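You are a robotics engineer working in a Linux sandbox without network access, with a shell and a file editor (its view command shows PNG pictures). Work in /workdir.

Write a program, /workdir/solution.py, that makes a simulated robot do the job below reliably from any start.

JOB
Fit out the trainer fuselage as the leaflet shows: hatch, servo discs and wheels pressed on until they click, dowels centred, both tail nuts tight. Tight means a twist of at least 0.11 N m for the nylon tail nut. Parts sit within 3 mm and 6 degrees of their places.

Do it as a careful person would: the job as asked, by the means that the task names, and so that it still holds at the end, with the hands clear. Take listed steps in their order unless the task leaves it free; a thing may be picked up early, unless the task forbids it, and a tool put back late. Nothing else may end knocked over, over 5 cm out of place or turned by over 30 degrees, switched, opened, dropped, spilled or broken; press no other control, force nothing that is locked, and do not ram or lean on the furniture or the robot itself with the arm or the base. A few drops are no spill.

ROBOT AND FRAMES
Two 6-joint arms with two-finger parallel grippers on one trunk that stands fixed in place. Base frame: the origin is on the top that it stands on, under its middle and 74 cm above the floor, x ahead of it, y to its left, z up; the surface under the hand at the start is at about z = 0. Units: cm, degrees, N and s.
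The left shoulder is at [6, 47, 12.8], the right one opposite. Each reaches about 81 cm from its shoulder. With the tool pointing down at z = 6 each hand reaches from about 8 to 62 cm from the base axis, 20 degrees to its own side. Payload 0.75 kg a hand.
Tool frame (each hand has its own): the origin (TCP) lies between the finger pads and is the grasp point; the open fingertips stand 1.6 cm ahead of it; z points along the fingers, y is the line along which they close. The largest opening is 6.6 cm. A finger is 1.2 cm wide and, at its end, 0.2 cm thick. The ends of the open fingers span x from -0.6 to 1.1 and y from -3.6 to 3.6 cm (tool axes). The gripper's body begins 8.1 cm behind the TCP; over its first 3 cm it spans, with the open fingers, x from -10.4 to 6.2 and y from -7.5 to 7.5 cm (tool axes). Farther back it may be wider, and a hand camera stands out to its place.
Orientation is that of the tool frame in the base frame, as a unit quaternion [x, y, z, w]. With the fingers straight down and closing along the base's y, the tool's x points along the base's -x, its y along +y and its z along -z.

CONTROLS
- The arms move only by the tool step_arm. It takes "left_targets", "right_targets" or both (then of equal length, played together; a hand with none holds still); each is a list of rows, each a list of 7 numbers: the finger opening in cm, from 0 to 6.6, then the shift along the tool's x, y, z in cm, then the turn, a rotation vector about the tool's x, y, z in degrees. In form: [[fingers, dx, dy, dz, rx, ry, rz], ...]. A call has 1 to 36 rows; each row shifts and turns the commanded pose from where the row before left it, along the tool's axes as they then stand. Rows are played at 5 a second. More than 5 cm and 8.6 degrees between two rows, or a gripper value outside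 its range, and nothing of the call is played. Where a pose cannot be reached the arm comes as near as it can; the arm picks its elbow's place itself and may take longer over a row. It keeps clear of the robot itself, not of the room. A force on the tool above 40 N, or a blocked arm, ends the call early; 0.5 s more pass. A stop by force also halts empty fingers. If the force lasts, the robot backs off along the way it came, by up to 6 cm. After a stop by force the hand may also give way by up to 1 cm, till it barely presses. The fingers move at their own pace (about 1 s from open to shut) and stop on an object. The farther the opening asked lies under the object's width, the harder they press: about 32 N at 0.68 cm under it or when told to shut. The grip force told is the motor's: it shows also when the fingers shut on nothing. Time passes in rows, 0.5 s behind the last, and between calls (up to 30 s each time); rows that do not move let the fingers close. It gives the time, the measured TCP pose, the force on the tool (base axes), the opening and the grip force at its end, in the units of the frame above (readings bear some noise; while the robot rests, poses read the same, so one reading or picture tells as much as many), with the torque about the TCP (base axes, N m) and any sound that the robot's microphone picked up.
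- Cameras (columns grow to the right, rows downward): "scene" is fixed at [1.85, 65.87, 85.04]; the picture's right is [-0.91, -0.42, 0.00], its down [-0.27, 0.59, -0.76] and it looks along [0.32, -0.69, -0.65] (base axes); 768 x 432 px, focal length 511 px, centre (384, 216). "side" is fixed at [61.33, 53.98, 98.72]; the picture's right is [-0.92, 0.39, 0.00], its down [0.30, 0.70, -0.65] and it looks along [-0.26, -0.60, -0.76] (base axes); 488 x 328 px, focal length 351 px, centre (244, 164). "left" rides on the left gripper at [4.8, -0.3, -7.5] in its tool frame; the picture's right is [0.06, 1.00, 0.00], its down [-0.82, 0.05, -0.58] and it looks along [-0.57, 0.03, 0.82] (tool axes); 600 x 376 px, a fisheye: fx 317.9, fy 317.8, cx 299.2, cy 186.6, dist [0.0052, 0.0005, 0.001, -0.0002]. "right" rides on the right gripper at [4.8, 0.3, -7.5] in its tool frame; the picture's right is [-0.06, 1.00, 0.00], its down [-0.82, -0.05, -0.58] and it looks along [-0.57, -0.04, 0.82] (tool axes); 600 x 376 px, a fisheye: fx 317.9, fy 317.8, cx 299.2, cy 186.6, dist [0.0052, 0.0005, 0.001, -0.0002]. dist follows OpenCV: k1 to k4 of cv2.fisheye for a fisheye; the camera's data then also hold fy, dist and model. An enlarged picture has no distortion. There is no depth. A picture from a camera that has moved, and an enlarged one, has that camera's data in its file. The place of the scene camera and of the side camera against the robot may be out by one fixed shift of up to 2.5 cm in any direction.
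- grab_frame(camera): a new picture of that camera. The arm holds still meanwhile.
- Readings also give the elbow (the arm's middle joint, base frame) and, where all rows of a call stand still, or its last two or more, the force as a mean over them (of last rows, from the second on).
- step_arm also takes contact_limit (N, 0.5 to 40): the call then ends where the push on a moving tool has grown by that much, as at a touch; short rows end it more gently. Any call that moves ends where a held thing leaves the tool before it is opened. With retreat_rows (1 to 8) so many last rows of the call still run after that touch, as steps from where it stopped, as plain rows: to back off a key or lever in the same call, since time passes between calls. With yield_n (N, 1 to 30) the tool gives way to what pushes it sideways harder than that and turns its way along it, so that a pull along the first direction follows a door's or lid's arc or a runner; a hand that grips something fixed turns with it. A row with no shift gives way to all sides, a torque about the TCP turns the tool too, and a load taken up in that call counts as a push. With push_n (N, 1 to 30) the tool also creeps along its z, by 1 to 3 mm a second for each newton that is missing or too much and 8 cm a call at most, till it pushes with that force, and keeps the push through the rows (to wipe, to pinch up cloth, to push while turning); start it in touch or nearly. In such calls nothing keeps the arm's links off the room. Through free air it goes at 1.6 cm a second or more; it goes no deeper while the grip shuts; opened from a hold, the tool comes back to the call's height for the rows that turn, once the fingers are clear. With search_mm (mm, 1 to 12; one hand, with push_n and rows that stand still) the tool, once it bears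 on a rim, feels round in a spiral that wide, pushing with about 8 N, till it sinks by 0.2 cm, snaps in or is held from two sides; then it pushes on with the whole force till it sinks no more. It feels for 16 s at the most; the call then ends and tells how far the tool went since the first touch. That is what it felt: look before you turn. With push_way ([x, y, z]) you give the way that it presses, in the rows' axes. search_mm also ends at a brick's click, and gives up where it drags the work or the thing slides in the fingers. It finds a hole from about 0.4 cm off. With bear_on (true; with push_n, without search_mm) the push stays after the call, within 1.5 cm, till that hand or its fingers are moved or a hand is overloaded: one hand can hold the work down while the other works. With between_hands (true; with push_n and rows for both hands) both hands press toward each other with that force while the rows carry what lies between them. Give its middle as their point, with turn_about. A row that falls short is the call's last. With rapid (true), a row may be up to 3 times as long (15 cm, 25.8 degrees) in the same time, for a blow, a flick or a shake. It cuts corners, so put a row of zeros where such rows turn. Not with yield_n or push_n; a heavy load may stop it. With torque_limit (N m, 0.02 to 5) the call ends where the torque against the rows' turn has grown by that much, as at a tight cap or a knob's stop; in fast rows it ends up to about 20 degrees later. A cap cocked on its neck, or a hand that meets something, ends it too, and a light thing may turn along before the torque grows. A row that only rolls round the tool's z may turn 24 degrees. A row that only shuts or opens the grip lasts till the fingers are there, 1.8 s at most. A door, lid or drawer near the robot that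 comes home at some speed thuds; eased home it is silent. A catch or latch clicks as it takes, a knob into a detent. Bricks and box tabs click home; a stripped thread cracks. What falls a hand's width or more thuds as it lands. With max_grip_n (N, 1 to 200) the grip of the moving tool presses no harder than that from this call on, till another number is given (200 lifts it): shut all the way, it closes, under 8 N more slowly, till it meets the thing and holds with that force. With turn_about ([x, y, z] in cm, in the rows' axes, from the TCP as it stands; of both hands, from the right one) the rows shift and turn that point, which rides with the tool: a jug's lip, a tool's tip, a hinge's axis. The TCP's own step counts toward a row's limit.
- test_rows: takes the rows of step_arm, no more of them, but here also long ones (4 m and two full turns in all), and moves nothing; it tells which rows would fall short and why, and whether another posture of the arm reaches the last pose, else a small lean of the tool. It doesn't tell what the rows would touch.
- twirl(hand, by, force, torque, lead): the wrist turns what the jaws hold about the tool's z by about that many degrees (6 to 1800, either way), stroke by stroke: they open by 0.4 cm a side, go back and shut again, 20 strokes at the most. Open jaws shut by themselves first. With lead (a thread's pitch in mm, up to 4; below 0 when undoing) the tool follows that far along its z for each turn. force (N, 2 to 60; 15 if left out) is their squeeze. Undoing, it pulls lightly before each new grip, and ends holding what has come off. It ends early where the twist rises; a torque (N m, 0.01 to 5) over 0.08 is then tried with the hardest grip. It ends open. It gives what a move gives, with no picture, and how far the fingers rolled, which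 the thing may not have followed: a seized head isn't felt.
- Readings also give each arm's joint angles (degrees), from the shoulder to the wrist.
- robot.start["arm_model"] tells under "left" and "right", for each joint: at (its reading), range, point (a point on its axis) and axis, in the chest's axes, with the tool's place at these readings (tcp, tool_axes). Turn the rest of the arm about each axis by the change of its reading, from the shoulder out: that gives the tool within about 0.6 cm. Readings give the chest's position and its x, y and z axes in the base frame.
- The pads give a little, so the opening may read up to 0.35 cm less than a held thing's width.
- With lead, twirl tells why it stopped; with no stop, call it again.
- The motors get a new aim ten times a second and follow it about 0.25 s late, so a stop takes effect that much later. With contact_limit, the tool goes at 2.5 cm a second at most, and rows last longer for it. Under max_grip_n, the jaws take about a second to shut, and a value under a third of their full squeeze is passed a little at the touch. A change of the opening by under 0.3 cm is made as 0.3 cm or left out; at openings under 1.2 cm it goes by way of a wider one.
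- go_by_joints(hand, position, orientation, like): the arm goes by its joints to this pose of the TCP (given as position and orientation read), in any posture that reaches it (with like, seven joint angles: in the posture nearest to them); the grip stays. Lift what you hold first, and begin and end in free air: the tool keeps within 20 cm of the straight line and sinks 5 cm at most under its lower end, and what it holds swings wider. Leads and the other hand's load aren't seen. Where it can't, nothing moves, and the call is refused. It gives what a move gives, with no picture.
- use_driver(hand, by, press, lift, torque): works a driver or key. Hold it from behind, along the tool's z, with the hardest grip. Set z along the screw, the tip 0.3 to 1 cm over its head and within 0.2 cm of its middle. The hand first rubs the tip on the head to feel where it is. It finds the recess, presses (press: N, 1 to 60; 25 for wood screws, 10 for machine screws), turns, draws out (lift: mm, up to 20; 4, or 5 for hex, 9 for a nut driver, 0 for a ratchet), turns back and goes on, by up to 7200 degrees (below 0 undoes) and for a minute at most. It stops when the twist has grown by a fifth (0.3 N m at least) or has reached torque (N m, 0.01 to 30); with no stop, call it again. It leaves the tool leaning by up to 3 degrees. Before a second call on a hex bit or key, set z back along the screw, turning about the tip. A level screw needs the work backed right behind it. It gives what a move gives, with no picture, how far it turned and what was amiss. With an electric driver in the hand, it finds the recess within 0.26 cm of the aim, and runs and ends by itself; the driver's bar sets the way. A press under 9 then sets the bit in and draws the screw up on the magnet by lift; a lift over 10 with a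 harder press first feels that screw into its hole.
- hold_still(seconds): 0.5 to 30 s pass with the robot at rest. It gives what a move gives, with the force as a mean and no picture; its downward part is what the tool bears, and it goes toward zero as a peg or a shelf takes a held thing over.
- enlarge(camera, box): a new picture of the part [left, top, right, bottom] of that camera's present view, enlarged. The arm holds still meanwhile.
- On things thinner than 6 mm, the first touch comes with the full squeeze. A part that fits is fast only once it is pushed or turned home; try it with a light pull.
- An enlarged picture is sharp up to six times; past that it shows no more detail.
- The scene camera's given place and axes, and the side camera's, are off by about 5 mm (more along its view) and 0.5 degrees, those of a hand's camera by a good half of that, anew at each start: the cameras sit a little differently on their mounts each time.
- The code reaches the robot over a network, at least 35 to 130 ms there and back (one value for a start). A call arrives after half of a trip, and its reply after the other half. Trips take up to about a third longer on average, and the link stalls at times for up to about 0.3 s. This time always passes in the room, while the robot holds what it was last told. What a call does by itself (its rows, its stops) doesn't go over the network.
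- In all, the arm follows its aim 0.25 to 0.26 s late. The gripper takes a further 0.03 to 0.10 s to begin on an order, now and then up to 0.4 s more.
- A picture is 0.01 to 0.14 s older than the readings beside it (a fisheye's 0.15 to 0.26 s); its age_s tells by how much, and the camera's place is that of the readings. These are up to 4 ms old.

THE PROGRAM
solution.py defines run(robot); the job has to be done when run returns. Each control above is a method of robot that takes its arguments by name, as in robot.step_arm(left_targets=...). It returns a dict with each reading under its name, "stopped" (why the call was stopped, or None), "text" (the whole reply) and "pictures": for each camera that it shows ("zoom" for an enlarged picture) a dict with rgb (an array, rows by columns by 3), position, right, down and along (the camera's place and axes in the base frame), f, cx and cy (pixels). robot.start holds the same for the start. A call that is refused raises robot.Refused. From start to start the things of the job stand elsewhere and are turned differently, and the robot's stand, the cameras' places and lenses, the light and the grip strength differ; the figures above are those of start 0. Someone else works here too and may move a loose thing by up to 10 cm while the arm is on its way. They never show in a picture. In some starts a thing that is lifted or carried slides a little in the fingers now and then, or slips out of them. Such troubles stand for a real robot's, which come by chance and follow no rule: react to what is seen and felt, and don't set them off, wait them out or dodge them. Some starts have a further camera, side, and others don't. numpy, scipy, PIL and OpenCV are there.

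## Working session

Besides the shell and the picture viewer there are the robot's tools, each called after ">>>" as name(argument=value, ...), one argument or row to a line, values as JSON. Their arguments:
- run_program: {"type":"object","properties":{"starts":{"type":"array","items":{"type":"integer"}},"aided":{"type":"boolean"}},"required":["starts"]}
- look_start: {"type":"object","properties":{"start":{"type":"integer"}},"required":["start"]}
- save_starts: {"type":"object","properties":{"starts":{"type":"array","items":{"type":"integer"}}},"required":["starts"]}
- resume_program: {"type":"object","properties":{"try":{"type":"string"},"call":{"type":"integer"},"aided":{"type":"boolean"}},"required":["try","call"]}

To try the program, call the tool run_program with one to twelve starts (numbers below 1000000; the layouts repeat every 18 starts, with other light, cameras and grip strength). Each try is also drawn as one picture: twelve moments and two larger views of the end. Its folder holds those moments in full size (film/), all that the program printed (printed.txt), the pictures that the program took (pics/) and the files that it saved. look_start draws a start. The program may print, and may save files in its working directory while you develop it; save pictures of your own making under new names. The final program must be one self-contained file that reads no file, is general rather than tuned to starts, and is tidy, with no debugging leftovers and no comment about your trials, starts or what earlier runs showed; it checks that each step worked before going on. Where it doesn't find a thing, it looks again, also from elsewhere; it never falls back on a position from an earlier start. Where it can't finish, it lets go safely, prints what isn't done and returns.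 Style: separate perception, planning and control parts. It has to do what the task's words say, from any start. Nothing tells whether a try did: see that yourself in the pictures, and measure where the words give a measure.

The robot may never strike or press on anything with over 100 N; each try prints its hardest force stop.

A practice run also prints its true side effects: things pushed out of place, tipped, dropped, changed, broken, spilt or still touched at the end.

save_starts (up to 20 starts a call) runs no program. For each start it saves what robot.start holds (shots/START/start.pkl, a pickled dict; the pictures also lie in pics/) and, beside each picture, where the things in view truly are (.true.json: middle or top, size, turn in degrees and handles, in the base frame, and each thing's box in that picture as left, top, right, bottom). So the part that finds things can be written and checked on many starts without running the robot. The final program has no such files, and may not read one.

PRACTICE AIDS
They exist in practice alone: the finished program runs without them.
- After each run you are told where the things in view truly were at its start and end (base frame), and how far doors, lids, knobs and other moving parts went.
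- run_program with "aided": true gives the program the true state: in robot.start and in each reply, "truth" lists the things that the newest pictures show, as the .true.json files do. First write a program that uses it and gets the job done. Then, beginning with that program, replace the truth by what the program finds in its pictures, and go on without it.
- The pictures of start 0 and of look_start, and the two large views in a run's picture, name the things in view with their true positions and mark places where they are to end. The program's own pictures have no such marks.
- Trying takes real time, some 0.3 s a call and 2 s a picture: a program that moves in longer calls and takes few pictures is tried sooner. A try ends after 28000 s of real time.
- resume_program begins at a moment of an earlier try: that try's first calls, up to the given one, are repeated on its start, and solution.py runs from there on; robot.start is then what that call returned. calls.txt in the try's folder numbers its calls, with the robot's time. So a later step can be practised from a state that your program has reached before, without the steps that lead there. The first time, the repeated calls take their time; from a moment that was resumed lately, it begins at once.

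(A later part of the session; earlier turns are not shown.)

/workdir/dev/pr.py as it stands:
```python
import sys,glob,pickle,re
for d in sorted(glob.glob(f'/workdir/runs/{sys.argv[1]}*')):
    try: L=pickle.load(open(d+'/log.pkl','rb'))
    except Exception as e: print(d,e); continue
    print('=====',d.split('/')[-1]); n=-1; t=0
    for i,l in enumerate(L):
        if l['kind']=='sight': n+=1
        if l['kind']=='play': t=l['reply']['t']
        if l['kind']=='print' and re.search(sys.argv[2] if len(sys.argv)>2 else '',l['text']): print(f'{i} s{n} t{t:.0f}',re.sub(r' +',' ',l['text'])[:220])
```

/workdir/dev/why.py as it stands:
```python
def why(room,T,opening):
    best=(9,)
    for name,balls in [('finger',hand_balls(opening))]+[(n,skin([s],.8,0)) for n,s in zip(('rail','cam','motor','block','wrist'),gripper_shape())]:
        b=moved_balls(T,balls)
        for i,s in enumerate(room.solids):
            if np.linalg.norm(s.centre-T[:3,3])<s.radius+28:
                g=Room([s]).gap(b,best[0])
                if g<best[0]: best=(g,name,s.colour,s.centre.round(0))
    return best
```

>>> run_program(
  starts=[19,20,21,22,23,24,25,26,27,28,29,30],
)

```text
start 19: the program ran to its end; ended at 1464 s after 845 calls; force stops 0; side effects: none; picture: runs/031_start19/film.png
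truly, at the start (base frame, cm): fuel tank middle [25.5, 26.7, 1.9], turned -122.0 degrees; receiver pack middle [18.5, -21.0, 1.4], turned -85.0 degrees; radio receiver middle [25.7, -14.0, 0.9], turned -60.0 degrees; tray servo middle [17.4, -25.6, 2.1], turned -89.0 degrees; tray servo middle [17.3, -31.3, 2.1], turned -109.0 degrees; tray servo middle [32.3, -46.6, 2.1], turned -75.0 degrees; wing dowel middle [26.5, -3.6, 1.9], turned -77.0 degrees; wing dowel middle [27.2, -6.8, 1.9], turned -77.0 degrees; tailplane middle [24.1, -63.4, 2.1], turned -84.0 degrees; tail fin middle [57.0, 17.5, 5.6], turned -86.0 degrees; tank hatch middle [22.3, 12.1, 1.1], turned -99.0 degrees; servo disc middle [23.7, -25.6, 0.5], turned -88.0 degrees; servo disc middle [28.6, -30.9, 0.5], turned -103.0 degrees; servo disc middle [28.3, -36.7, 0.5], turned -122.0 degrees; nylon tail nut middle [20.4, -42.1, 0.6], turned -71.0 degrees; nylon tail nut middle [18.0, -53.1, 0.6], turned -68.0 degrees
truly, at the end (base frame, cm): fuel tank middle [38.9, 1.4, 10.1], turned -90.0 degrees; receiver pack middle [39.0, -8.5, 11.0], turned -90.0 degrees; radio receiver middle [39.0, -13.5, 11.5], turned -90.0 degrees; tray servo middle [39.0, -18.0, 10.9], turned -90.0 degrees; tray servo middle [39.0, -22.4, 10.9], turned -90.0 degrees; tray servo middle [39.0, -26.8, 10.9], turned -90.0 degrees; wing dowel middle [38.9, -30.1, 12.0], turned -90.0 degrees; wing dowel middle [39.1, -5.9, 12.0], turned -90.0 degrees; tailplane middle [38.9, -47.6, 13.6], turned -90.0 degrees; tail fin middle [38.9, -48.0, 19.5], turned -89.0 degrees; tank hatch middle [39.0, 1.3, 13.7], turned -90.0 degrees; servo disc middle [38.0, -18.0, 13.1], turned -77.0 degrees; servo disc middle [38.0, -22.4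, 13.1], turned -72.0 degrees; servo disc middle [38.0, -26.8, 13.1], turned -106.0 degrees; nylon tail nut middle [21.1, -51.5, 0.6], turned -72.0 degrees; nylon tail nut middle [35.7, -47.8, 14.8], turned 52.0 degrees
14.24  11.7    1.78]
front dowel NOT SEATED
front dowel TROUBLE it sticks in the first hole at [-11.16  12.17   1.62] from [-11.16  12.17   1.62]
front dowel NOT SEATED
front dowel NOT SEATED
dragged to [-71.03  15.43   1.72] 13.98 due [-70.29  15.08   1.73] 12.94
dragged to [-69.69  15.96   1.74] 20.11 due [-70.06  15.68   1.71] 21.04
left tail nut TROUBLE it is not where it was at [-49.62  18.59   0.52] from [-49.62  18.59   0.52]
left tail nut NOT SEATED
left tail nut TROUBLE out of reach at [-59.05  17.98   0.54] from [-59.05  17.98   0.54]
left tail nut NOT SEATED
left tail nut TROUBLE out of reach at [-59.05  17.96   0.54] from [-59.05  17.96   0.54]
left tail nut NOT SEATED
left tail nut TROUBLE out of reach at [-59.06  17.99   0.55] from [-59.06  17.99   0.55]
left tail nut NOT SEATED
left tail nut TROUBLE out of reach at [-59.06  17.94   0.54] from [-59.06  17.94   0.54]
left tail nut NOT SEATED
left tail nut strokes done, seen 0.88 [ 0.09 -0.05  0.11]
right tail nut TROUBLE out of reach at [-58.94  17.91   0.51] from [-58.94  17.91   0.51]
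right tail nut NOT SEATED
right tail nut TROUBLE out of reach at [-59.06  17.96   0.54] from [-59.06  17.96   0.54]
right tail nut NOT SEATED
right tail nut TROUBLE out of reach at [-59.06  18.     0.54] from [-59.06  18.     0.54]
right tail nut NOT SEATED
right tail nut TROUBLE out of reach at [-59.07  17.99   0.54] from [-59.07  17.99   0.54]
right tail nut NOT SEATED
right tail nut TROUBLE out of reach at [-58.98  17.92   0.53] from [-58.98  17.92   0.53]
right tail nut NOT SEATED
right tail nut TROUBLE out of reach at [-59.07  17.98   0.54] from [-59.07  17.98   0.54]
right tail nut NOT SEATED
right tail nut TROUBLE out of reach at [-59.05  17.98   0.55] from [-59.05  17.98   0.55]
right tail nut NOT SEATED
right tail nut TROUBLE out of reach at [-59.09  18.     0.55] from [-59.09  18.     0.55]
right tail nut NOT SEATED
right tail nut TROUBLE out of reach at [-59.07  18.02   0.54] from [-59.07  18.02   0.54]
right tail nut NOT SEATED
right tail nut TROUBLE out of reach at [-59.06  18.01   0.55] from [-59.06  18.01   0.55]
right tail nut NOT SEATED
right tail nut TROUBLE out of reach at [-59.05  18.02   0.55] from [-59.05  18.02   0.55]
right tail nut NOT SEATED
right tail nut TROUBLE out of reach at [-59.05  18.01   0.54] from [-59.05  18.01   0.54]
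right tail nut NOT SEATED
Stopped at the right tail nut: it would not go into its place. Not done: right tail nut, right wheel, left wheel.
real 1967 cpu 204

start 20: the program ran to its end; ended at 1529 s after 879 calls; force stops 0; side effects: none; picture: runs/031_start20/film.png
truly, at the start (base frame, cm): fuel tank middle [33.4, 33.2, 1.9], turned -94.0 degrees; receiver pack middle [21.8, -8.0, 1.4], turned -72.0 degrees; radio receiver middle [29.2, -11.6, 0.9], turned -88.0 degrees; tray servo middle [21.1, -15.1, 2.1], turned -91.0 degrees; tray servo middle [26.7, -32.4, 2.1], turned -85.0 degrees; tray servo middle [21.8, -19.6, 2.1], turned -68.0 degrees; wing dowel middle [24.8, 5.2, 1.9], turned -111.0 degrees; wing dowel middle [23.6, 2.2, 1.9], turned -111.0 degrees; tailplane middle [33.6, -52.2, 2.1], turned -93.0 degrees; tail fin middle [49.5, 24.4, 5.6], turned -80.0 degrees; tank hatch middle [19.3, 16.2, 1.1], turned -106.0 degrees; servo disc middle [30.0, -16.5, 0.5], turned -72.0 degrees; servo disc middle [29.3, -20.9, 0.5], turned -91.0 degrees; servo disc middle [33.7, -31.0, 0.5], turned -97.0 degrees; nylon tail nut middle [15.6, -21.7, 0.6], turned -109.0 degrees; nylon tail nut middle [12.3, -26.0, 0.6], turned -55.0 degrees
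truly, at the end (base frame, cm): fuel tank middle [39.0, 11.4, 10.1], turned -90.0 degrees; receiver pack middle [39.0, 1.5, 11.0], turned -90.0 degrees; radio receiver middle [39.0, -3.5, 11.5], turned -90.0 degrees; tray servo middle [39.0, -12.4, 10.9], turned -90.0 degrees; tray servo middle [39.0, -16.8, 10.9], turned -89.0 degrees; tray servo middle [39.0, -8.0, 10.9], turned -90.0 degrees; wing dowel middle [39.0, 4.1, 12.0], turned -90.0 degrees; wing dowel middle [38.9, -20.1, 12.0], turned -90.0 degrees; tailplane middle [39.0, -37.7, 13.6], turned -90.0 degrees; tail fin middle [39.1, -38.0, 19.5], turned -89.0 degrees; tank hatch middle [39.0, 11.3, 13.7], turned -90.0 degrees; servo disc middle [38.0, -12.4, 13.1], turned -57.0 degrees; servo disc middle [38.0, -8.0, 13.1], turned -91.0 degrees; servo disc middle [38.0, -16.8, 13.1], turned -82.0 degrees; nylon tail nut middle [35.7, -37.8, 14.8], turned -83.0 degrees; nylon tail nut middle [42.3, -37.8, 14.8], turned -97.0 degrees
tank TROUBLE it is not where it was at [15.72  5.53  1.71] from [15.72  5.53  1.71]
tank NOT SEATED
front dowel NOT SEATED
dragged to [-69.83   4.76   1.84] -13.35 due [-69.07   5.3    1.79] -11.27
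left tail nut strokes done, seen 0.83 [ 0.09 -0.1  -0.02]
right tail nut strokes done, seen 0.89 [ 0.01 -0.03 -0.33]
Done: all parts are fitted and both tail nuts are tight.
real 2014 cpu 151

start 21: the program ran to its end; ended at 1479 s after 745 calls; force stops 0; side effects: none; picture: runs/031_start21/film.png
truly, at the start (base frame, cm): fuel tank middle [21.5, 33.7, 1.9], turned -82.0 degrees; receiver pack middle [22.3, -8.5, 1.4], turned -89.0 degrees; radio receiver middle [29.1, -11.8, 0.9], turned -85.0 degrees; tray servo middle [15.3, -11.1, 2.1], turned -92.0 degrees; tray servo middle [19.1, -23.2, 2.1], turned -103.0 degrees; tray servo middle [21.7, -18.5, 2.1], turned -90.0 degrees; wing dowel middle [22.6, 2.3, 1.9], turned -86.0 degrees; wing dowel middle [22.9, -0.9, 1.9], turned -86.0 degrees; tailplane middle [46.7, -48.4, 2.1], turned -86.0 degrees; tail fin middle [38.2, 37.1, 5.6], turned -56.0 degrees; tank hatch middle [27.6, 16.2, 1.1], turned -91.0 degrees; servo disc middle [21.9, -13.0, 0.5], turned -96.0 degrees; servo disc middle [28.9, -17.7, 0.5], turned -86.0 degrees; servo disc middle [28.6, -29.7, 0.5], turned -107.0 degrees; nylon tail nut middle [8.7, -23.3, 0.6], turned -93.0 degrees; nylon tail nut middle [14.5, -37.9, 0.6], turned -118.0 degrees
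truly, at the end (base frame, cm): fuel tank middle [39.0, 11.2, 10.1], turned -90.0 degrees; receiver pack middle [39.0, 1.5, 11.0], turned -89.0 degrees; radio receiver middle [39.0, -3.5, 11.5], turned -90.0 degrees; tray servo middle [39.0, -8.0, 10.9], turned -90.0 degrees; tray servo middle [39.0, -16.8, 10.9], turned -90.0 degrees; tray servo middle [39.0, -12.4, 10.9], turned -90.0 degrees; wing dowel middle [39.1, -20.1, 12.0], turned -90.0 degrees; wing dowel middle [39.0, 4.1, 12.0], turned -90.0 degrees; tailplane middle [39.0, -37.5, 13.6], turned -90.0 degrees; tail fin middle [38.9, -38.0, 19.5], turned -90.0 degrees; tank hatch middle [39.0, 11.3, 13.7], turned -90.0 degrees; servo disc middle [38.0, -12.4, 13.1], turned -22.0 degrees; servo disc middle [38.0, -16.8, 13.1], turned -87.0 degrees; servo disc middle [38.0, -8.0, 13.1], turned -91.0 degrees; nylon tail nut middle [35.7, -37.8, 14.8], turned 15.0 degrees; nylon tail nut middle [42.3, -37.8, 14.8], turned 127.0 degrees
hatch TROUBLE it is not where it was at [-1.31 11.38  1.07] from [-1.31 11.38  1.07]
hatch NOT SEATED
front dowel NOT SEATED
rear dowel NOT SEATED
left tail nut strokes done, seen 0.85 [ 0.13 -0.    0.05]
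right tail nut strokes done, seen 0.93 [ 0.01 -0.01 -0.26]
Done: all parts are fitted and both tail nuts are tight.
real 1860 cpu 127

start 22: the program ran to its end; ended at 1600 s after 856 calls; force stops 2, the hardest at 40 N; side effects: none; picture: runs/031_start22/film.png
truly, at the start (base frame, cm): fuel tank middle [36.5, 19.7, 1.9], turned -116.0 degrees; receiver pack middle [26.5, -25.9, 1.4], turned -78.0 degrees; radio receiver middle [33.8, -26.2, 0.9], turned -117.0 degrees; tray servo middle [20.4, -30.7, 2.1], turned -92.0 degrees; tray servo middle [24.5, -38.1, 2.1], turned -82.0 degrees; tray servo middle [25.4, -44.4, 2.1], turned -77.0 degrees; wing dowel middle [32.8, -11.0, 1.9], turned -94.0 degrees; wing dowel middle [32.5, -14.2, 1.9], turned -94.0 degrees; tailplane middle [26.7, -62.8, 2.1], turned -97.0 degrees; tail fin middle [61.1, 8.6, 5.6], turned -111.0 degrees; tank hatch middle [19.9, -6.6, 1.1], turned -95.0 degrees; servo disc middle [34.3, -32.0, 0.5], turned -74.0 degrees; servo disc middle [28.3, -30.8, 0.5], turned -93.0 degrees; servo disc middle [34.3, -42.5, 0.5], turned -113.0 degrees; nylon tail nut middle [33.9, -51.9, 0.6], turned -122.0 degrees; nylon tail nut middle [25.7, -54.9, 0.6], turned -96.0 degrees
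truly, at the end (base frame, cm): fuel tank middle [44.1, -3.6, 10.1], turned -90.0 degrees; receiver pack middle [44.1, -13.5, 11.0], turned -90.0 degrees; radio receiver middle [44.1, -18.4, 11.5], turned -90.0 degrees; tray servo middle [44.0, -22.9, 10.9], turned -90.0 degrees; tray servo middle [44.0, -27.4, 10.9], turned -90.0 degrees; tray servo middle [44.0, -31.8, 10.9], turned -90.0 degrees; wing dowel middle [43.9, -10.9, 12.0], turned -90.0 degrees; wing dowel middle [44.0, -35.1, 12.0], turned -90.0 degrees; tailplane middle [44.1, -52.5, 13.6], turned -90.0 degrees; tail fin middle [43.9, -52.9, 19.5], turned -90.0 degrees; tank hatch middle [44.0, -3.7, 13.7], turned -90.0 degrees; servo disc middle [43.0, -31.8, 13.1], turned 136.0 degrees; servo disc middle [43.0, -22.9, 13.1], turned -65.0 degrees; servo disc middle [43.0, -27.4, 13.1], turned -82.0 degrees; nylon tail nut middle [40.7, -52.8, 14.8], turned -7.0 degrees; nylon tail nut middle [47.3, -52.8, 14.8], turned -23.0 degrees
rear dowel NOT SEATED
tailplane TROUBLE it is not where it was at [-54.45  10.15   0.53] from [-54.45  10.15   0.53]
left tail nut strokes done, seen 0.88 [ 0.08 -0.02  0.14]
right tail nut strokes done, seen 0.94 [-0.   -0.03 -0.23]
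right wheel TROUBLE stopped in row 5 (right hand): the force on the tool passed its limit at 40 N (the readings are from after the stop); the commanded pose is now the measured one at [15.93 25.59  3.05] from [15.93 25.59  3.05]
right wheel NOT SEATED
Done: all parts are fitted and both tail nuts are tight.
real 2252 cpu 168

start 23: the program ran to its end; ended at 1296 s after 713 calls; force stops 0; side effects: none; picture: runs/031_start23/film.png
truly, at the start (base frame, cm): fuel tank middle [33.4, 28.2, 1.9], turned -104.0 degrees; receiver pack middle [23.6, -14.4, 1.4], turned -74.0 degrees; radio receiver middle [32.0, -6.6, 0.9], turned -90.0 degrees; tray servo middle [26.2, -22.4, 2.1], turned -62.0 degrees; tray servo middle [25.2, -28.9, 2.1], turned -89.0 degrees; tray servo middle [34.9, -39.5, 2.1], turned -116.0 degrees; wing dowel middle [32.4, 0.5, 1.9], turned -90.0 degrees; wing dowel middle [32.5, -2.7, 1.9], turned -90.0 degrees; tailplane middle [28.6, -52.2, 2.1], turned -88.0 degrees; tail fin middle [57.8, 25.6, 5.6], turned -93.0 degrees; tank hatch middle [31.0, 12.9, 1.1], turned -103.0 degrees; servo disc middle [32.7, -19.7, 0.5], turned -78.0 degrees; servo disc middle [34.8, -24.4, 0.5], turned -100.0 degrees; servo disc middle [33.1, -34.3, 0.5], turned -89.0 degrees; nylon tail nut middle [18.8, -34.2, 0.6], turned -85.0 degrees; nylon tail nut middle [22.9, -37.5, 0.6], turned -80.0 degrees
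truly, at the end (base frame, cm): fuel tank middle [44.0, 6.4, 10.1], turned -90.0 degrees; receiver pack middle [44.0, -3.5, 11.0], turned -90.0 degrees; radio receiver middle [44.0, -8.4, 11.5], turned -90.0 degrees; tray servo middle [44.0, -17.4, 10.9], turned -90.0 degrees; tray servo middle [44.0, -13.0, 10.9], turned -90.0 degrees; tray servo middle [44.0, -21.8, 10.9], turned -90.0 degrees; wing dowel middle [44.1, -25.1, 12.0], turned -90.0 degrees; wing dowel middle [44.1, -0.9, 12.0], turned -90.0 degrees; tailplane middle [44.1, -42.6, 13.6], turned -90.0 degrees; tail fin middle [43.9, -43.0, 19.5], turned -89.0 degrees; tank hatch middle [44.0, 6.3, 13.7], turned -90.0 degrees; servo disc middle [43.0, -17.4, 13.1], turned 133.0 degrees; servo disc middle [43.0, -21.8, 13.1], turned -86.0 degrees; servo disc middle [43.0, -13.0, 13.1], turned -75.0 degrees; nylon tail nut middle [47.3, -42.8, 14.8], turned -94.0 degrees; nylon tail nut middle [40.7, -42.8, 14.8], turned -1.0 degrees
left tail nut strokes done, seen 0.9 [ 0.07 -0.04  0.1 ]
right tail nut strokes done, seen 0.87 [ 0.05 -0.02 -0.14]
Done: all parts are fitted and both tail nuts are tight.
real 1696 cpu 117

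start 24: the program ran to its end; ended at 558 s after 373 calls; force stops 0; side effects: none; picture: runs/031_start24/film.png
truly, at the start (base frame, cm): fuel tank middle [32.0, 37.6, 1.9], turned -78.0 degrees; receiver pack middle [17.4, -8.9, 1.4], turned -101.0 degrees; radio receiver middle [27.6, -7.3, 0.9], turned -89.0 degrees; tray servo middle [17.9, -14.4, 2.1], turned -104.0 degrees; tray servo middle [21.2, -22.6, 2.1], turned -60.0 degrees; tray servo middle [32.6, -36.6, 2.1], turned -114.0 degrees; wing dowel middle [24.4, 3.7, 1.9], turned -111.0 degrees; wing dowel middle [23.3, 0.7, 1.9], turned -111.0 degrees; tailplane middle [33.8, -53.5, 2.1], turned -96.0 degrees; tail fin middle [53.6, 25.9, 5.6], turned -53.0 degrees; tank hatch middle [20.4, 15.3, 1.1], turned -107.0 degrees; servo disc middle [27.0, -14.3, 0.5], turned -83.0 degrees; servo disc middle [28.9, -22.4, 0.5], turned -95.0 degrees; servo disc middle [28.3, -27.5, 0.5], turned -74.0 degrees; nylon tail nut middle [21.8, -32.2, 0.6], turned -119.0 degrees; nylon tail nut middle [25.7, -42.2, 0.6], turned -99.0 degrees
truly, at the end (base frame, cm): fuel tank middle [39.0, 11.2, 10.1], turned -90.0 degrees; receiver pack middle [39.0, 1.5, 11.0], turned -90.0 degrees; radio receiver middle [39.0, -3.5, 11.5], turned -90.0 degrees; tray servo middle [39.0, -8.0, 10.9], turned -90.0 degrees; tray servo middle [39.0, -12.4, 10.9], turned -90.0 degrees; tray servo middle [39.0, -16.8, 10.9], turned -90.0 degrees; wing dowel middle [38.9, 4.1, 12.0], turned -90.0 degrees; wing dowel middle [32.6, -20.0, 11.3], turned -96.0 degrees; tailplane middle [33.8, -53.5, 2.1], turned -96.0 degrees; tail fin middle [53.6, 25.9, 5.6], turned -53.0 degrees; tank hatch middle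 [39.0, 11.3, 13.7], turned -90.0 degrees; servo disc middle [38.0, -12.4, 13.1], turned -82.0 degrees; servo disc middle [38.0, -16.8, 13.1], turned -80.0 degrees; servo disc middle [38.0, -8.0, 13.1], turned -73.0 degrees; nylon tail nut middle [21.8, -32.2, 0.6], turned -119.0 degrees; nylon tail nut middle [25.7, -42.2, 0.6], turned -99.0 degrees
rear dowel TROUBLE it slipped out of the fingers at [-37.61  10.42  12.12] from [-16.41  16.64   1.84]
rear dowel NOT SEATED
Stopped at the rear dowel: no grip reaches both the part and its place. Not done: rear dowel, tailplane, fin, left tail nut, right tail nut, right wheel, left wheel.
real 788 cpu 81

start 25: the program ran to its end; ended at 1988 s after 1361 calls; force stops 0; side effects: none; picture: runs/031_start25/film.png
truly, at the start (base frame, cm): fuel tank middle [32.1, 28.3, 1.9], turned -109.0 degrees; receiver pack middle [20.7, -13.3, 1.4], turned -118.0 degrees; radio receiver middle [28.6, -15.2, 0.9], turned -88.0 degrees; tray servo middle [18.6, -22.6, 2.1], turned -99.0 degrees; tray servo middle [17.9, -27.0, 2.1], turned -90.0 degrees; tray servo middle [27.6, -39.4, 2.1], turned -87.0 degrees; wing dowel middle [25.6, -2.3, 1.9], turned -99.0 degrees; wing dowel middle [25.1, -5.5, 1.9], turned -99.0 degrees; tailplane middle [41.1, -54.2, 2.1], turned -111.0 degrees; tail fin middle [51.9, 17.9, 5.6], turned -76.0 degrees; tank hatch middle [26.4, 8.6, 1.1], turned -104.0 degrees; servo disc middle [30.4, -22.0, 0.5], turned -95.0 degrees; servo disc middle [24.7, -26.0, 0.5], turned -99.0 degrees; servo disc middle [23.3, -33.7, 0.5], turned -85.0 degrees; nylon tail nut middle [16.2, -32.6, 0.6], turned -115.0 degrees; nylon tail nut middle [22.0, -44.0, 0.6], turned -122.0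 degrees
truly, at the end (base frame, cm): fuel tank middle [39.0, 6.3, 10.1], turned -90.0 degrees; receiver pack middle [39.0, -3.5, 11.0], turned -90.0 degrees; radio receiver middle [39.0, -8.5, 11.5], turned -90.0 degrees; tray servo middle [39.0, -13.0, 10.9], turned -90.0 degrees; tray servo middle [39.0, -17.4, 10.9], turned -90.0 degrees; tray servo middle [39.0, -21.8, 10.9], turned -90.0 degrees; wing dowel middle [39.0, -0.9, 12.0], turned -90.0 degrees; wing dowel middle [39.0, -25.1, 12.0], turned -90.0 degrees; tailplane middle [39.0, -42.5, 13.6], turned -90.0 degrees; tail fin middle [38.9, -43.0, 19.5], turned -90.0 degrees; tank hatch middle [39.0, 6.3, 13.7], turned -90.0 degrees; servo disc middle [38.0, -21.8, 13.1], turned -95.0 degrees; servo disc middle [38.0, -13.0, 13.1], turned 21.0 degrees; servo disc middle [38.0, -17.4, 13.1], turned 34.0 degrees; nylon tail nut middle [35.7, -42.8, 14.8], turned -51.0 degrees; nylon tail nut middle [42.3, -42.8, 14.8], turned -71.0 degrees
front dowel TROUBLE it does not find the second hole at [-14.75  13.29   1.84] from [-14.75  13.29   1.84]
front dowel NOT SEATED
front dowel TROUBLE it does not find the second hole at [-14.72  13.66   1.76] from [-14.72  13.66   1.76]
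front dowel NOT SEATED
front dowel NOT SEATED
rear dowel TROUBLE it does not find the second hole at [-17.98  13.78   1.81] from [-17.98  13.78   1.81]
rear dowel NOT SEATED
tailplane TROUBLE it is not where it was at [-56.6   17.03   0.52] from [-56.6   17.03   0.52]
fin NOT SEATED
fin NOT SEATED
left tail nut strokes done, seen 0.85 [ 0.12 -0.05  0.09]
right tail nut strokes done, seen 0.92 [ 0.01 -0.05 -0.3 ]
Done: all parts are fitted and both tail nuts are tight.
real 2596 cpu 138

start 26: the program ran to its end; ended at 1479 s after 756 calls; force stops 0; side effects: none; picture: runs/031_start26/film.png
truly, at the start (base frame, cm): fuel tank middle [31.2, 38.2, 1.9], turned -79.0 degrees; receiver pack middle [16.7, -8.1, 1.4], turned -97.0 degrees; radio receiver middle [25.3, -10.5, 0.9], turned -75.0 degrees; tray servo middle [20.1, -16.6, 2.1], turned -115.0 degrees; tray servo middle [16.5, -22.5, 2.1], turned -87.0 degrees; tray servo middle [27.4, -36.6, 2.1], turned -67.0 degrees; wing dowel middle [24.1, 2.6, 1.9], turned -82.0 degrees; wing dowel middle [24.5, -0.6, 1.9], turned -82.0 degrees; tailplane middle [30.9, -51.8, 2.1], turned -96.0 degrees; tail fin middle [43.4, 37.6, 5.6], turned -93.0 degrees; tank hatch middle [27.9, 15.3, 1.1], turned -104.0 degrees; servo disc middle [27.7, -17.2, 0.5], turned -97.0 degrees; servo disc middle [25.3, -22.2, 0.5], turned -60.0 degrees; servo disc middle [26.9, -27.8, 0.5], turned -99.0 degrees; nylon tail nut middle [29.7, -41.5, 0.6], turned -60.0 degrees; nylon tail nut middle [7.4, -26.2, 0.6], turned -83.0 degrees
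truly, at the end (base frame, cm): fuel tank middle [38.9, 11.3, 10.1], turned -90.0 degrees; receiver pack middle [39.0, 1.5, 11.0], turned -90.0 degrees; radio receiver middle [39.0, -3.5, 11.5], turned -90.0 degrees; tray servo middle [39.0, -8.0, 10.9], turned -90.0 degrees; tray servo middle [39.0, -12.4, 10.9], turned -90.0 degrees; tray servo middle [39.0, -16.7, 10.9], turned -90.0 degrees; wing dowel middle [38.9, -20.1, 12.0], turned -90.0 degrees; wing dowel middle [39.0, 4.1, 12.0], turned -90.0 degrees; tailplane middle [39.0, -37.6, 13.6], turned -90.0 degrees; tail fin middle [38.9, -38.0, 19.5], turned -89.0 degrees; tank hatch middle [39.0, 11.3, 13.7], turned -90.0 degrees; servo disc middle [38.0, -8.0, 13.1], turned -67.0 degrees; servo disc middle [38.0, -16.7, 13.1], turned -29.0 degrees; servo disc middle [38.0, -12.4, 13.1], turned -100.0 degrees; nylon tail nut middle [42.3, -37.8, 14.8], turned -19.0 degrees; nylon tail nut middle [35.7, -37.8, 14.8], turned 61.0 degrees
front dowel NOT SEATED
dragged to [-69.97   7.46   1.9 ] -20.01 due [-68.63   7.89   1.87] -13.85
left tail nut strokes done, seen 0.87 [ 0.11 -0.04  0.11]
right tail nut strokes done, seen 0.93 [ 0.01 -0.05 -0.34]
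Done: all parts are fitted and both tail nuts are tight.
real 1936 cpu 137

start 27: the program ran to its end; ended at 1491 s after 790 calls; force stops 0; side effects: none; picture: runs/031_start27/film.png
truly, at the start (base frame, cm): fuel tank middle [33.4, 32.6, 1.9], turned -105.0 degrees; receiver pack middle [23.1, -16.3, 1.4], turned -91.0 degrees; radio receiver middle [33.6, -11.6, 0.9], turned -92.0 degrees; tray servo middle [23.4, -22.0, 2.1], turned -56.0 degrees; tray servo middle [22.9, -27.6, 2.1], turned -76.0 degrees; tray servo middle [35.9, -38.6, 2.1], turned -112.0 degrees; wing dowel middle [30.5, -1.1, 1.9], turned -58.0 degrees; wing dowel middle [32.2, -3.8, 1.9], turned -58.0 degrees; tailplane middle [48.4, -57.5, 2.1], turned -90.0 degrees; tail fin middle [59.8, 30.1, 5.6], turned -111.0 degrees; tank hatch middle [16.4, 3.2, 1.1], turned -73.0 degrees; servo disc middle [31.0, -17.1, 0.5], turned -75.0 degrees; servo disc middle [32.7, -23.3, 0.5], turned -116.0 degrees; servo disc middle [35.3, -28.8, 0.5], turned -85.0 degrees; nylon tail nut middle [16.9, -36.3, 0.6], turned -66.0 degrees; nylon tail nut middle [32.9, -47.7, 0.6], turned -57.0 degrees
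truly, at the end (base frame, cm): fuel tank middle [43.9, 6.3, 10.1], turned -90.0 degrees; receiver pack middle [44.0, -3.5, 11.0], turned -90.0 degrees; radio receiver middle [44.0, -8.5, 11.5], turned -90.0 degrees; tray servo middle [44.0, -17.4, 10.9], turned -90.0 degrees; tray servo middle [44.0, -13.0, 10.9], turned -90.0 degrees; tray servo middle [44.0, -21.8, 10.9], turned -90.0 degrees; wing dowel middle [44.1, -25.1, 12.0], turned -90.0 degrees; wing dowel middle [44.2, -0.9, 12.0], turned -90.0 degrees; tailplane middle [44.0, -42.5, 13.6], turned -90.0 degrees; tail fin middle [43.9, -43.0, 19.5], turned -90.0 degrees; tank hatch middle [44.0, 6.3, 13.7], turned -90.0 degrees; servo disc middle [43.0, -13.0, 13.1], turned 158.0 degrees; servo disc middle [43.0, -17.4, 13.1], turned 93.0 degrees; servo disc middle [43.0, -21.8, 13.1], turned -55.0 degrees; nylon tail nut middle [47.3, -42.8, 14.8], turned -166.0 degrees; nylon tail nut middle [40.7, -42.8, 14.8], turned 98.0 degrees
servo disc 1 TROUBLE it is not where it was at [-29.55  13.04   0.4 ] from [-29.55  13.04   0.4 ]
servo disc 1 NOT SEATED
front dowel NOT SEATED
rear dowel NOT SEATED
dragged to [-70.28  -4.81   1.76] -10.81 due [-69.38  -4.47   1.79] -8.03
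dragged to [-69.82  -5.38   1.69] -19.99 due [-69.35  -5.04   1.7 ] -18.12
fin NOT SEATED
left tail nut strokes done, seen 0.86 [ 0.1  -0.08  0.08]
right tail nut strokes done, seen 0.91 [ 0.02 -0.   -0.24]
Done: all parts are fitted and both tail nuts are tight.
real 2075 cpu 142

start 28: the program ran to its end; ended at 1337 s after 715 calls; force stops 0; side effects: none; picture: runs/031_start28/film.png
truly, at the start (base frame, cm): fuel tank middle [32.1, 26.6, 1.9], turned -93.0 degrees; receiver pack middle [25.4, -16.3, 1.4], turned -86.0 degrees; radio receiver middle [34.1, -13.4, 0.9], turned -77.0 degrees; tray servo middle [27.8, -22.0, 2.1], turned -99.0 degrees; tray servo middle [20.5, -23.0, 2.1], turned -57.0 degrees; tray servo middle [26.1, -32.1, 2.1], turned -87.0 degrees; wing dowel middle [28.7, 0.6, 1.9], turned -66.0 degrees; wing dowel middle [30.0, -2.4, 1.9], turned -66.0 degrees; tailplane middle [47.3, -52.2, 2.1], turned -96.0 degrees; tail fin middle [44.0, 24.2, 5.6], turned -115.0 degrees; tank hatch middle [29.4, 12.8, 1.1], turned -99.0 degrees; servo disc middle [35.3, -21.9, 0.5], turned -85.0 degrees; servo disc middle [33.8, -27.6, 0.5], turned -73.0 degrees; servo disc middle [34.2, -38.2, 0.5], turned -104.0 degrees; nylon tail nut middle [24.8, -37.5, 0.6], turned -99.0 degrees; nylon tail nut middle [20.4, -45.7, 0.6], turned -69.0 degrees
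truly, at the end (base frame, cm): fuel tank middle [44.0, 6.4, 10.1], turned -90.0 degrees; receiver pack middle [44.0, -3.5, 11.0], turned -90.0 degrees; radio receiver middle [44.0, -8.4, 11.5], turned -90.0 degrees; tray servo middle [44.1, -13.0, 10.9], turned -90.0 degrees; tray servo middle [44.1, -21.8, 10.9], turned -90.0 degrees; tray servo middle [44.1, -17.4, 10.9], turned -90.0 degrees; wing dowel middle [43.8, -0.9, 12.0], turned -90.0 degrees; wing dowel middle [43.9, -25.1, 12.0], turned -90.0 degrees; tailplane middle [44.1, -42.5, 13.6], turned -90.0 degrees; tail fin middle [43.9, -42.9, 19.5], turned -90.0 degrees; tank hatch middle [44.0, 6.3, 13.7], turned -90.0 degrees; servo disc middle [43.1, -21.8, 13.1], turned -82.0 degrees; servo disc middle [43.1, -13.0, 13.1], turned -76.0 degrees; servo disc middle [43.1, -17.4, 13.1], turned -59.0 degrees; nylon tail nut middle [40.7, -42.8, 14.8], turned -70.0 degrees; nylon tail nut middle [47.3, -42.8, 14.8], turned -33.0 degrees
left tail nut strokes done, seen 0.89 [ 0.08 -0.03  0.15]
right tail nut strokes done, seen 0.91 [-0.  -0.  -0.2]
Done: all parts are fitted and both tail nuts are tight.
real 1898 cpu 115

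start 29: the program ran to its end; ended at 1418 s after 724 calls; force stops 0; side effects: none; picture: runs/031_start29/film.png
truly, at the start (base frame, cm): fuel tank middle [39.0, 22.7, 1.9], turned -89.0 degrees; receiver pack middle [21.3, -16.3, 1.4], turned -87.0 degrees; radio receiver middle [33.4, -10.7, 0.9], turned -75.0 degrees; tray servo middle [21.2, -22.2, 2.1], turned -92.0 degrees; tray servo middle [20.8, -28.2, 2.1], turned -94.0 degrees; tray servo middle [21.6, -34.1, 2.1], turned -72.0 degrees; wing dowel middle [27.7, -2.6, 1.9], turned -83.0 degrees; wing dowel middle [28.1, -5.8, 1.9], turned -83.0 degrees; tailplane middle [41.2, -48.6, 2.1], turned -114.0 degrees; tail fin middle [54.2, 22.3, 5.6], turned -88.0 degrees; tank hatch middle [19.1, 12.0, 1.1], turned -77.0 degrees; servo disc middle [29.0, -17.5, 0.5], turned -111.0 degrees; servo disc middle [28.3, -25.9, 0.5], turned -104.0 degrees; servo disc middle [27.5, -31.7, 0.5], turned -104.0 degrees; nylon tail nut middle [35.2, -30.9, 0.6], turned -113.0 degrees; nylon tail nut middle [19.3, -41.2, 0.6], turned -58.0 degrees
truly, at the end (base frame, cm): fuel tank middle [44.0, 6.2, 10.1], turned -90.0 degrees; receiver pack middle [44.0, -3.5, 11.0], turned -90.0 degrees; radio receiver middle [44.0, -8.5, 11.5], turned -90.0 degrees; tray servo middle [44.0, -13.0, 10.9], turned -90.0 degrees; tray servo middle [44.0, -17.4, 10.9], turned -90.0 degrees; tray servo middle [44.0, -21.8, 10.9], turned -90.0 degrees; wing dowel middle [43.9, -25.1, 12.0], turned -90.0 degrees; wing dowel middle [44.0, -0.9, 12.0], turned -90.0 degrees; tailplane middle [44.0, -42.5, 13.6], turned -90.0 degrees; tail fin middle [43.9, -43.0, 19.5], turned -90.0 degrees; tank hatch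 middle [44.0, 6.3, 13.7], turned -90.0 degrees; servo disc middle [43.0, -21.8, 13.1], turned 56.0 degrees; servo disc middle [43.0, -17.4, 13.1], turned 32.0 degrees; servo disc middle [43.0, -13.0, 13.1], turned 46.0 degrees; nylon tail nut middle [40.7, -42.8, 14.8], turned -137.0 degrees; nylon tail nut middle [47.3, -42.8, 14.8], turned -79.0 degrees
left tail nut strokes done, seen 0.87 [ 0.07 -0.03  0.12]
right tail nut strokes done, seen 0.91 [ 0.01 -0.02 -0.15]
Done: all parts are fitted and both tail nuts are tight.
real 1889 cpu 120

start 30: the program ran to its end; ended at 1328 s after 739 calls; force stops 0; side effects: none; picture: runs/031_start30/film.png
truly, at the start (base frame, cm): fuel tank middle [34.3, 29.7, 1.9], turned -101.0 degrees; receiver pack middle [25.4, -14.2, 1.4], turned -89.0 degrees; radio receiver middle [33.0, -16.0, 0.9], turned -74.0 degrees; tray servo middle [24.6, -19.6, 2.1], turned -100.0 degrees; tray servo middle [26.0, -25.7, 2.1], turned -68.0 degrees; tray servo middle [35.2, -40.7, 2.1], turned -55.0 degrees; wing dowel middle [30.1, 2.4, 1.9], turned -77.0 degrees; wing dowel middle [30.8, -0.7, 1.9], turned -77.0 degrees; tailplane middle [45.8, -49.9, 2.1], turned -93.0 degrees; tail fin middle [55.1, 26.8, 5.6], turned -91.0 degrees; tank hatch middle [17.1, 4.7, 1.1], turned -92.0 degrees; servo disc middle [34.5, -22.5, 0.5], turned -88.0 degrees; servo disc middle [33.5, -27.1, 0.5], turned -90.0 degrees; servo disc middle [26.6, -31.9, 0.5], turned -77.0 degrees; nylon tail nut middle [24.0, -38.5, 0.6], turned -99.0 degrees; nylon tail nut middle [21.8, -48.3, 0.6], turned -80.0 degrees
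truly, at the end (base frame, cm): fuel tank middle [44.0, 6.3, 10.1], turned -90.0 degrees; receiver pack middle [44.0, -3.5, 11.0], turned -90.0 degrees; radio receiver middle [44.0, -8.5, 11.5], turned -90.0 degrees; tray servo middle [44.0, -13.0, 10.9], turned -90.0 degrees; tray servo middle [44.0, -17.4, 10.9], turned -90.0 degrees; tray servo middle [44.0, -21.8, 10.9], turned -90.0 degrees; wing dowel middle [44.0, -0.9, 12.0], turned -90.0 degrees; wing dowel middle [44.0, -25.1, 12.0], turned -90.0 degrees; tailplane middle [44.0, -42.6, 13.6], turned -90.0 degrees; tail fin middle [43.9, -43.0, 19.5], turned -90.0 degrees; tank hatch middle [44.0, 6.3, 13.7], turned -90.0 degrees; servo disc middle [43.0, -21.8, 13.1], turned -72.0 degrees; servo disc middle [43.0, -17.4, 13.1], turned -76.0 degrees; servo disc middle [43.0, -13.0, 13.1], turned 73.0 degrees; nylon tail nut middle [40.7, -42.8, 14.8], turned -57.0 degrees; nylon tail nut middle [47.3, -42.8, 14.8], turned -65.0 degrees
left tail nut strokes done, seen 0.87 [ 0.1  -0.02  0.15]
right tail nut strokes done, seen 0.89 [ 0.07 -0.04 -0.23]
Done: all parts are fitted and both tail nuts are tight.
real 1879 cpu 116
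```

```bash
cd /workdir && python dev/pr.py 031_start19 'dowel|thread|stuck|wiggled|nut|held' | cut -c1-190 | sed -n 20,120p; cat dev/show.py; cat dev/state.py
```

```text
258 s33 t235 wiggled [ 0.1 0.05 -0.73]
262 s34 t235 held 0.75 [ 0. 0. -0.01 -0.34 0.16 0.04]
290 s37 t253 held 0.85 [ 0. -0.03 -0.02 -0.33 0.23 0.08]
294 s38 t259 held 0.87 [ 0. -0. 0.01 -0.04 -0.17 -0.07]
301 s39 t259 held 0.87 [ 0. -0. 0.01 -0.01 -0.07 -0.01]
309 s40 t259 held 0.86 [ 0. 0. -0.01 -0.07 0.04 -0.01]
339 s43 t282 held 0.87 [ 0.06 -0.04 0.04 -0.05 -0.3 0.06]
344 s44 t287 held 0.85 [ 0. 0. 0. -0.11 -0.16 -0.1 ]
352 s45 t287 held 0.83 [ 0. -0. -0. -0.09 -0.13 -0.02]
361 s46 t287 held 0.84 [-0. 0. 0.01 0.05 0.15 -0.02]
394 s49 t315 held 0.69 [-0.09 -0.03 0.02 -0.03 0.61 0.63]
399 s50 t322 held 0.78 [-0. -0. 0.03 0.13 0.22 -0.04]
407 s51 t322 held 0.65 [-0.01 0. -0.04 -0.17 -1.16 -0.11]
416 s52 t322 held 0.7 [-0. 0.01 -0.11 0.31 -4.42 -0.25]
425 s53 t322 held 0.76 [ 0.07 -0.01 0.11 0.08 4.47 0.41]
434 s54 t322 held 0.81 [-0.03 0.02 0.06 -0.79 -0.13 -0.69]
465 s57 t357 held 0.73 [-0.06 -0.06 -0.1 -1.46 5.1 -0.78]
470 s58 t362 held 0.66 [ 0.22 0.01 -0.16 -0.25 -7.21 -0.45]
478 s59 t362 held 0.78 [ 0.02 0. -0.04 -0.09 -0.17 -1.05]
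487 s60 t362 held 0.78 [ 0. 0. 0. -0.02 -0.1 -0.8 ]
496 s61 t362 held 0.8 [-0. -0. 0. 0.18 -0.08 -0.48]
512 s62 t386 held 0.79 [ 0. -0. -0.01 0.19 -0.21 -0.06]
557 s65 t414 held 0.53 [ 0.04 -0.03 -0.22 3.59 -0.67 1.14]
562 s66 t419 held 0.85 [ 0.04 0. -0.06 0.99 0.24 0.39]
570 s67 t419 held 0.83 [ 0.01 0. -0.01 0.09 -0. -0.01]
579 s68 t419 held 0.85 [-0. -0. 0. -0.04 -0.16 0.27]
588 s69 t419 held 0.84 [ 0. -0. -0. 0.19 -0.09 0.37]
625 s72 t453 held 0.71 [-0.1 -0.05 -0. 0.47 4.28 0.37]
630 s73 t458 held 0.63 [ 0.24 0. -0.22 -0.63 -6.76 -0.05]
638 s74 t458 held 0.83 [ 0.02 0. -0.03 -0.13 0.15 0.07]
673 s76 t498 dowel grip miss [-0.09 -0.01 -0.09] width -0.14 tilt 20.15 right 26.3
678 s77 t500 held 0.73 [-0.07 -0.03 0.02 0.49 -0.61 0.07]
683 s78 t503 held 0.84 [ 0.03 -0.01 -0.05 0.24 0.21 -0.14]
691 s79 t503 held 0.82 [ 0.05 0. 0.05 -0.37 -1.57 0.07]
699 s80 t503 held 0.86 [-0.06 -0.01 0.03 -0.02 -0.34 -0.06]
703 s80 t503 front dowel try 0 miss [-0.04 -0.12 -0.01]
707 s80 t514 wiggled [ 0.25 -0.15 -0. ]
714 s81 t514 held 0.83 [-0.09 -0.01 0.13 -0.05 -0.97 0.17]
723 s82 t514 held 0.8 [-0.03 -0. 0.06 -0.15 -0.13 -0.06]
732 s83 t514 held 0.82 [ 0.01 -0. -0.03 -0.28 0.32 0.03]
736 s83 t514 front dowel try 1 miss [ 0.03 0.01 -0.08]
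740 s83 t530 wiggled [ 0.15 -0.31 0. ]
744 s84 t530 held 0.82 [ 0.14 0.01 -0.15 0.43 1.76 0.09]
751 s85 t530 held 0.86 [-0. 0. -0.03 -0.11 -0.35 -0.15]
759 s86 t530 held 0.87 [-0.03 -0.01 0.04 -0.22 -0.65 -0.02]
763 s86 t530 front dowel try 2 miss [-0.06 -0.11 -0.1 ]
767 s86 t542 wiggled [ 0.18 -0.18 -0.08]
774 s87 t542 held 0.81 [-0.06 -0.01 0.1 -0.35 -0.85 0.26]
783 s88 t542 held 0.79 [-0.04 -0. 0.06 -0.24 -1.15 -0.08]
787 s88 t542 front dowel try 3 miss [-0.05 -0.2 0.05]
792 s89 t542 held 0.81 [ 0.01 0. -0.03 0.37 1.66 -0.05]
796 s89 t556 stuck 9.49 7.99 9.45
797 s89 t556 front dowel TROUBLE it sticks in the first hole at [-14.24 11.7 1.78] from [-14.24 11.7 1.78]
803 s90 t561 held 0.77 [ 0.05 0. -0.03 0.7 2.08 -0.24]
811 s91 t561 held 0.85 [ 0.02 0. -0.02 0.45 0.08 -0.12]
825 s92 t572 front dowel NOT SEATED
841 s93 t594 dowel grip miss [ 0.05 -0. -0.29] width -0.12 tilt 39.23 left 25.4
862 s94 t596 held 0.62 [-0.19 0.01 0.01 -0.37 -6.69 -0.32]
867 s95 t599 held 0.65 [-0.01 -0.01 0.04 0.31 0.38 -0.11]
875 s96 t599 held 0.71 [-0.02 -0.01 0.03 0.46 -0.5 -0.44]
884 s97 t599 held 0.65 [ 0. -0.01 -0.02 0.04 -0.09 -0.07]
893 s98 t599 held 0.65 [ 0.03 0.01 -0.03 -0.17 0.74 0.32]
897 s98 t599 front dowel try 0 miss [-0.17 -0.11 0.07]
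902 s99 t599 held 0.67 [ 0.03 0. -0.06 -0.71 0.92 0.34]
906 s99 t616 stuck 9.38 7.88 9.31
907 s99 t616 front dowel TROUBLE it sticks in the first hole at [-11.16 12.17 1.62] from [-11.16 12.17 1.62]
929 s100 t620 held 0.66 [ 0.22 0.04 -0.27 4.5 0.38 2.73]
937 s101 t620 held 0.66 [ 0.06 0.03 -0.08 1.06 3.34 0.26]
952 s102 t642 front dowel NOT SEATED
967 s103 t655 dowel grip miss [ 0.05 -0.02 0.02] width -0.16 tilt 40.62 right 25.6
972 s104 t656 held 0.7 [-0.22 -0.07 0.17 -0.96 -0.5 -0.02]
977 s105 t660 held 0.63 [ 0.02 -0. -0.03 -0.2 0.03 0.16]
985 s106 t660 held 0.72 [-0.06 -0. 0.1 -0.28 -0.14 0.16]
989 s106 t660 front dowel try 0 miss [ 0.11 -0.27 0.09]
994 s107 t660 held 0.75 [ 0.03 -0. -0.09 -0.41 -3.5 0.15]
1005 s108 t676 thread 0 [ 0.05 -0.47 -0.05]
1008 s108 t680 stuck 1.73 1.05 1.72
1013 s109 t684 thread 1 [ 0.06 -0.55 -0.03]
1016 s109 t688 stuck 1.65 1.05 1.01
1023 s109 t690 front dowel short 0.01 
1029 s110 t694 front dowel seen 0.73 short, aside 0.53 0.01 angle 0.31
1030 s110 t694 front dowel NOT SEATED
1035 s111 t697 front dowel seen 0.76 short, aside 0.54 0.02 angle 0.4
1047 s111 t702 dowel grip miss [-0.03 -0.01 -0.05] width -0.12 tilt 40.38 right 25.9
1049 s111 t703 front dowel short -0.01 
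1055 s112 t706 front dowel seen 0.71 short, aside 0.01 0.04 angle 0.48
1071 s113 t714 dowel grip miss [-0.03 0.01 -0.13] width -0.14 tilt 9.99 right 25.8
1076 s114 t717 held 0.77 [-0.19 -0.06 0.04 -0.46 -2.01 -0.12]
1081 s115 t722 held 0.76 [ 0.01 -0.01 -0.02 0.34 0.09 0.05]
1089 s116 t722 held 0.76 [ 0.03 0. -0.06 0.46 0.11 -0.03]
1098 s117 t722 held 0.76 [ 0.01 -0. -0.03 0.27 0.09 -0.05]
1102 s117 t722 rear dowel try 0 miss [ 0.05 -0.17 -0.04]
1107 s118 t722 held 0.78 [-0.06 0. 0.1 -0.09 -2.25 0.06]
1117 s119 t741 thread 0 [-0.01 -0.62 -0.05]
1120 s119 t743 rear dowel short -0.02 
1126 s120 t746 rear dowel seen 0.56 short, aside 0.11 0.01 angle 0.34
1186 s126 t805 held 0.93 [-0.07 -0.05 0.03 0.33 0.06 0.42]
1190 s127 t811 held 0.93 [ 0.01 0. 0. -0.02 0.03 -0.03]
1197 s128 t811 held 0.95 [ 0. 0. -0. -0.04 -0.03 -0.01]
1205 s129 t811 held 0.96 [ 0. 0. -0. 0. -0.03 -0.02]
1213 s130 t811 held 0.95 [ 0. -0. 0. 0.03 -0.01 -0.01]
exec(open('/workdir/dev/common.py').read())
KN={k.name:k for k in [FUSELAGE,*KIT]}
def load(r):
    d=sorted(glob.glob(f'/workdir/runs/{r}*'),key=len)[0]; return pickle.load(open(d+'/log.pkl','rb'))
def pic(L,n):
    s=[l for l in L if l['kind']=='sight'][n]; return Picture({**s['data'],'rgb':cv2.imdecode(s['data']['rgb'],1)})
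def overlay(L,n,gamma=0.8):
    p=pic(L,n); s=[l for l in L if l['kind']=='sight'][n]; img=(255*(p.rgb/255.)**gamma).astype(np.uint8)
    for l in L:
        if l['kind']=='fit' and l['sight']==n:
            sol=KN[l['name']].solids if l['name'] in KN else finger_shape(s['opening'])
            img=draw(p,placed(sol,l['pose']),img=img,count=300,col=(255,0,255) if l['name']!='fuselage' else (0,255,0))
    img=np.ascontiguousarray(img[::-1,::-1]); cv2.putText(img,str(n),(5,20),0,.7,(255,255,0),2); return img
def text(L,a=0,b=9999):
    for i,l in enumerate(L):
        if not a<=i<b: continue
        by='/'.join(l.get('by','').split('/')[-3:])
        if l['kind']=='play':
            r=l['reply']; s=l['side']; T=l['tool']
            print(i,f"t{r['t']} {s[0]} {by} n{l['n']}",l['options'] or '','tip',apply(T,[.3,0,1.6]),'lag',l['joints']-l['aim'],''.join('-+'[int(w>0)] for w in l['ways']),'F',np.array(r[s+'_force']),f"o{r[s+'_gripper_width']}",r['stopped'] or '',r.get('heard') or '')
        elif l['kind']=='fit':
            d=inverse(l['guess'])@l['pose']; c=KN[l['name']].centre if l['name'] in KN and l['name']!='fuselage' else inverse(l['guess'])[:3,:]@[0,0,12,1]
            print(i,f"  fit s{l['sight']} {l['name']} q{l['quality']:.2f} n{l['count']} s{l['surprise']:.1f} d",apply(d,c)-c,np.degrees(turn_vector(d)))
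        elif l['kind']=='send': print(i,f"t{l['t']} send",'cmd',(l['aim']-l['lag'])[:3],'aim',l['aim'][:3],'err',l['joints']-l['aim'],''.join('-+'[int(w>0)] for w in l['ways']),'bias',l['bias'][:3],'tip',apply(l['tool'],[.3,0,1.6]))
        elif l['kind']=='checkpoint': print(i,'==',l['name'],'call',l['call'])
        elif l['kind']=='call': print(i,l['name'],l['args'],l['reply']['text'][:l['reply']['text'].find('t: ')][:400],l['reply'].get('heard'))
        elif l['kind']=='homed': print(i,'  homed',l['miss'])
        elif l['kind']=='print': print(i,'>>',l['text'][:200])
if __name__=='__main__':
    L=load(sys.argv[1])
    if len(sys.argv)>2 and sys.argv[2]=='p': 
        ns=list(map(int,sys.argv[3:])); sheet([overlay(L,n) for n in ns],'/workdir/v/a.png',3 if len(ns)!=4 else 2,1 if len(ns)<=6 else .8,rot=False)
    else: text(L,*map(int,sys.argv[2:]))
exec(open('/workdir/dev/show.py').read().split("if __name__")[0])
exec(open('/workdir/dev/why.py').read())
import io,zlib
def job_at(L,name,which=-1):
    c=[l for l in L if l['kind']=='checkpoint' and l['name']==name][which]
    u=pickle.Unpickler(io.BytesIO(zlib.decompress(c['data']))); shared={**{k.name:k for k in KIT},**{'seat '+s.name:s for s in SEATS},'robot':None}
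    u.persistent_load=lambda k: globals()[k[6:]] if k.startswith('class ') else shared[k]
    return u.load()
def tilt(T): return np.degrees(np.arccos(-T[2,2]))
```

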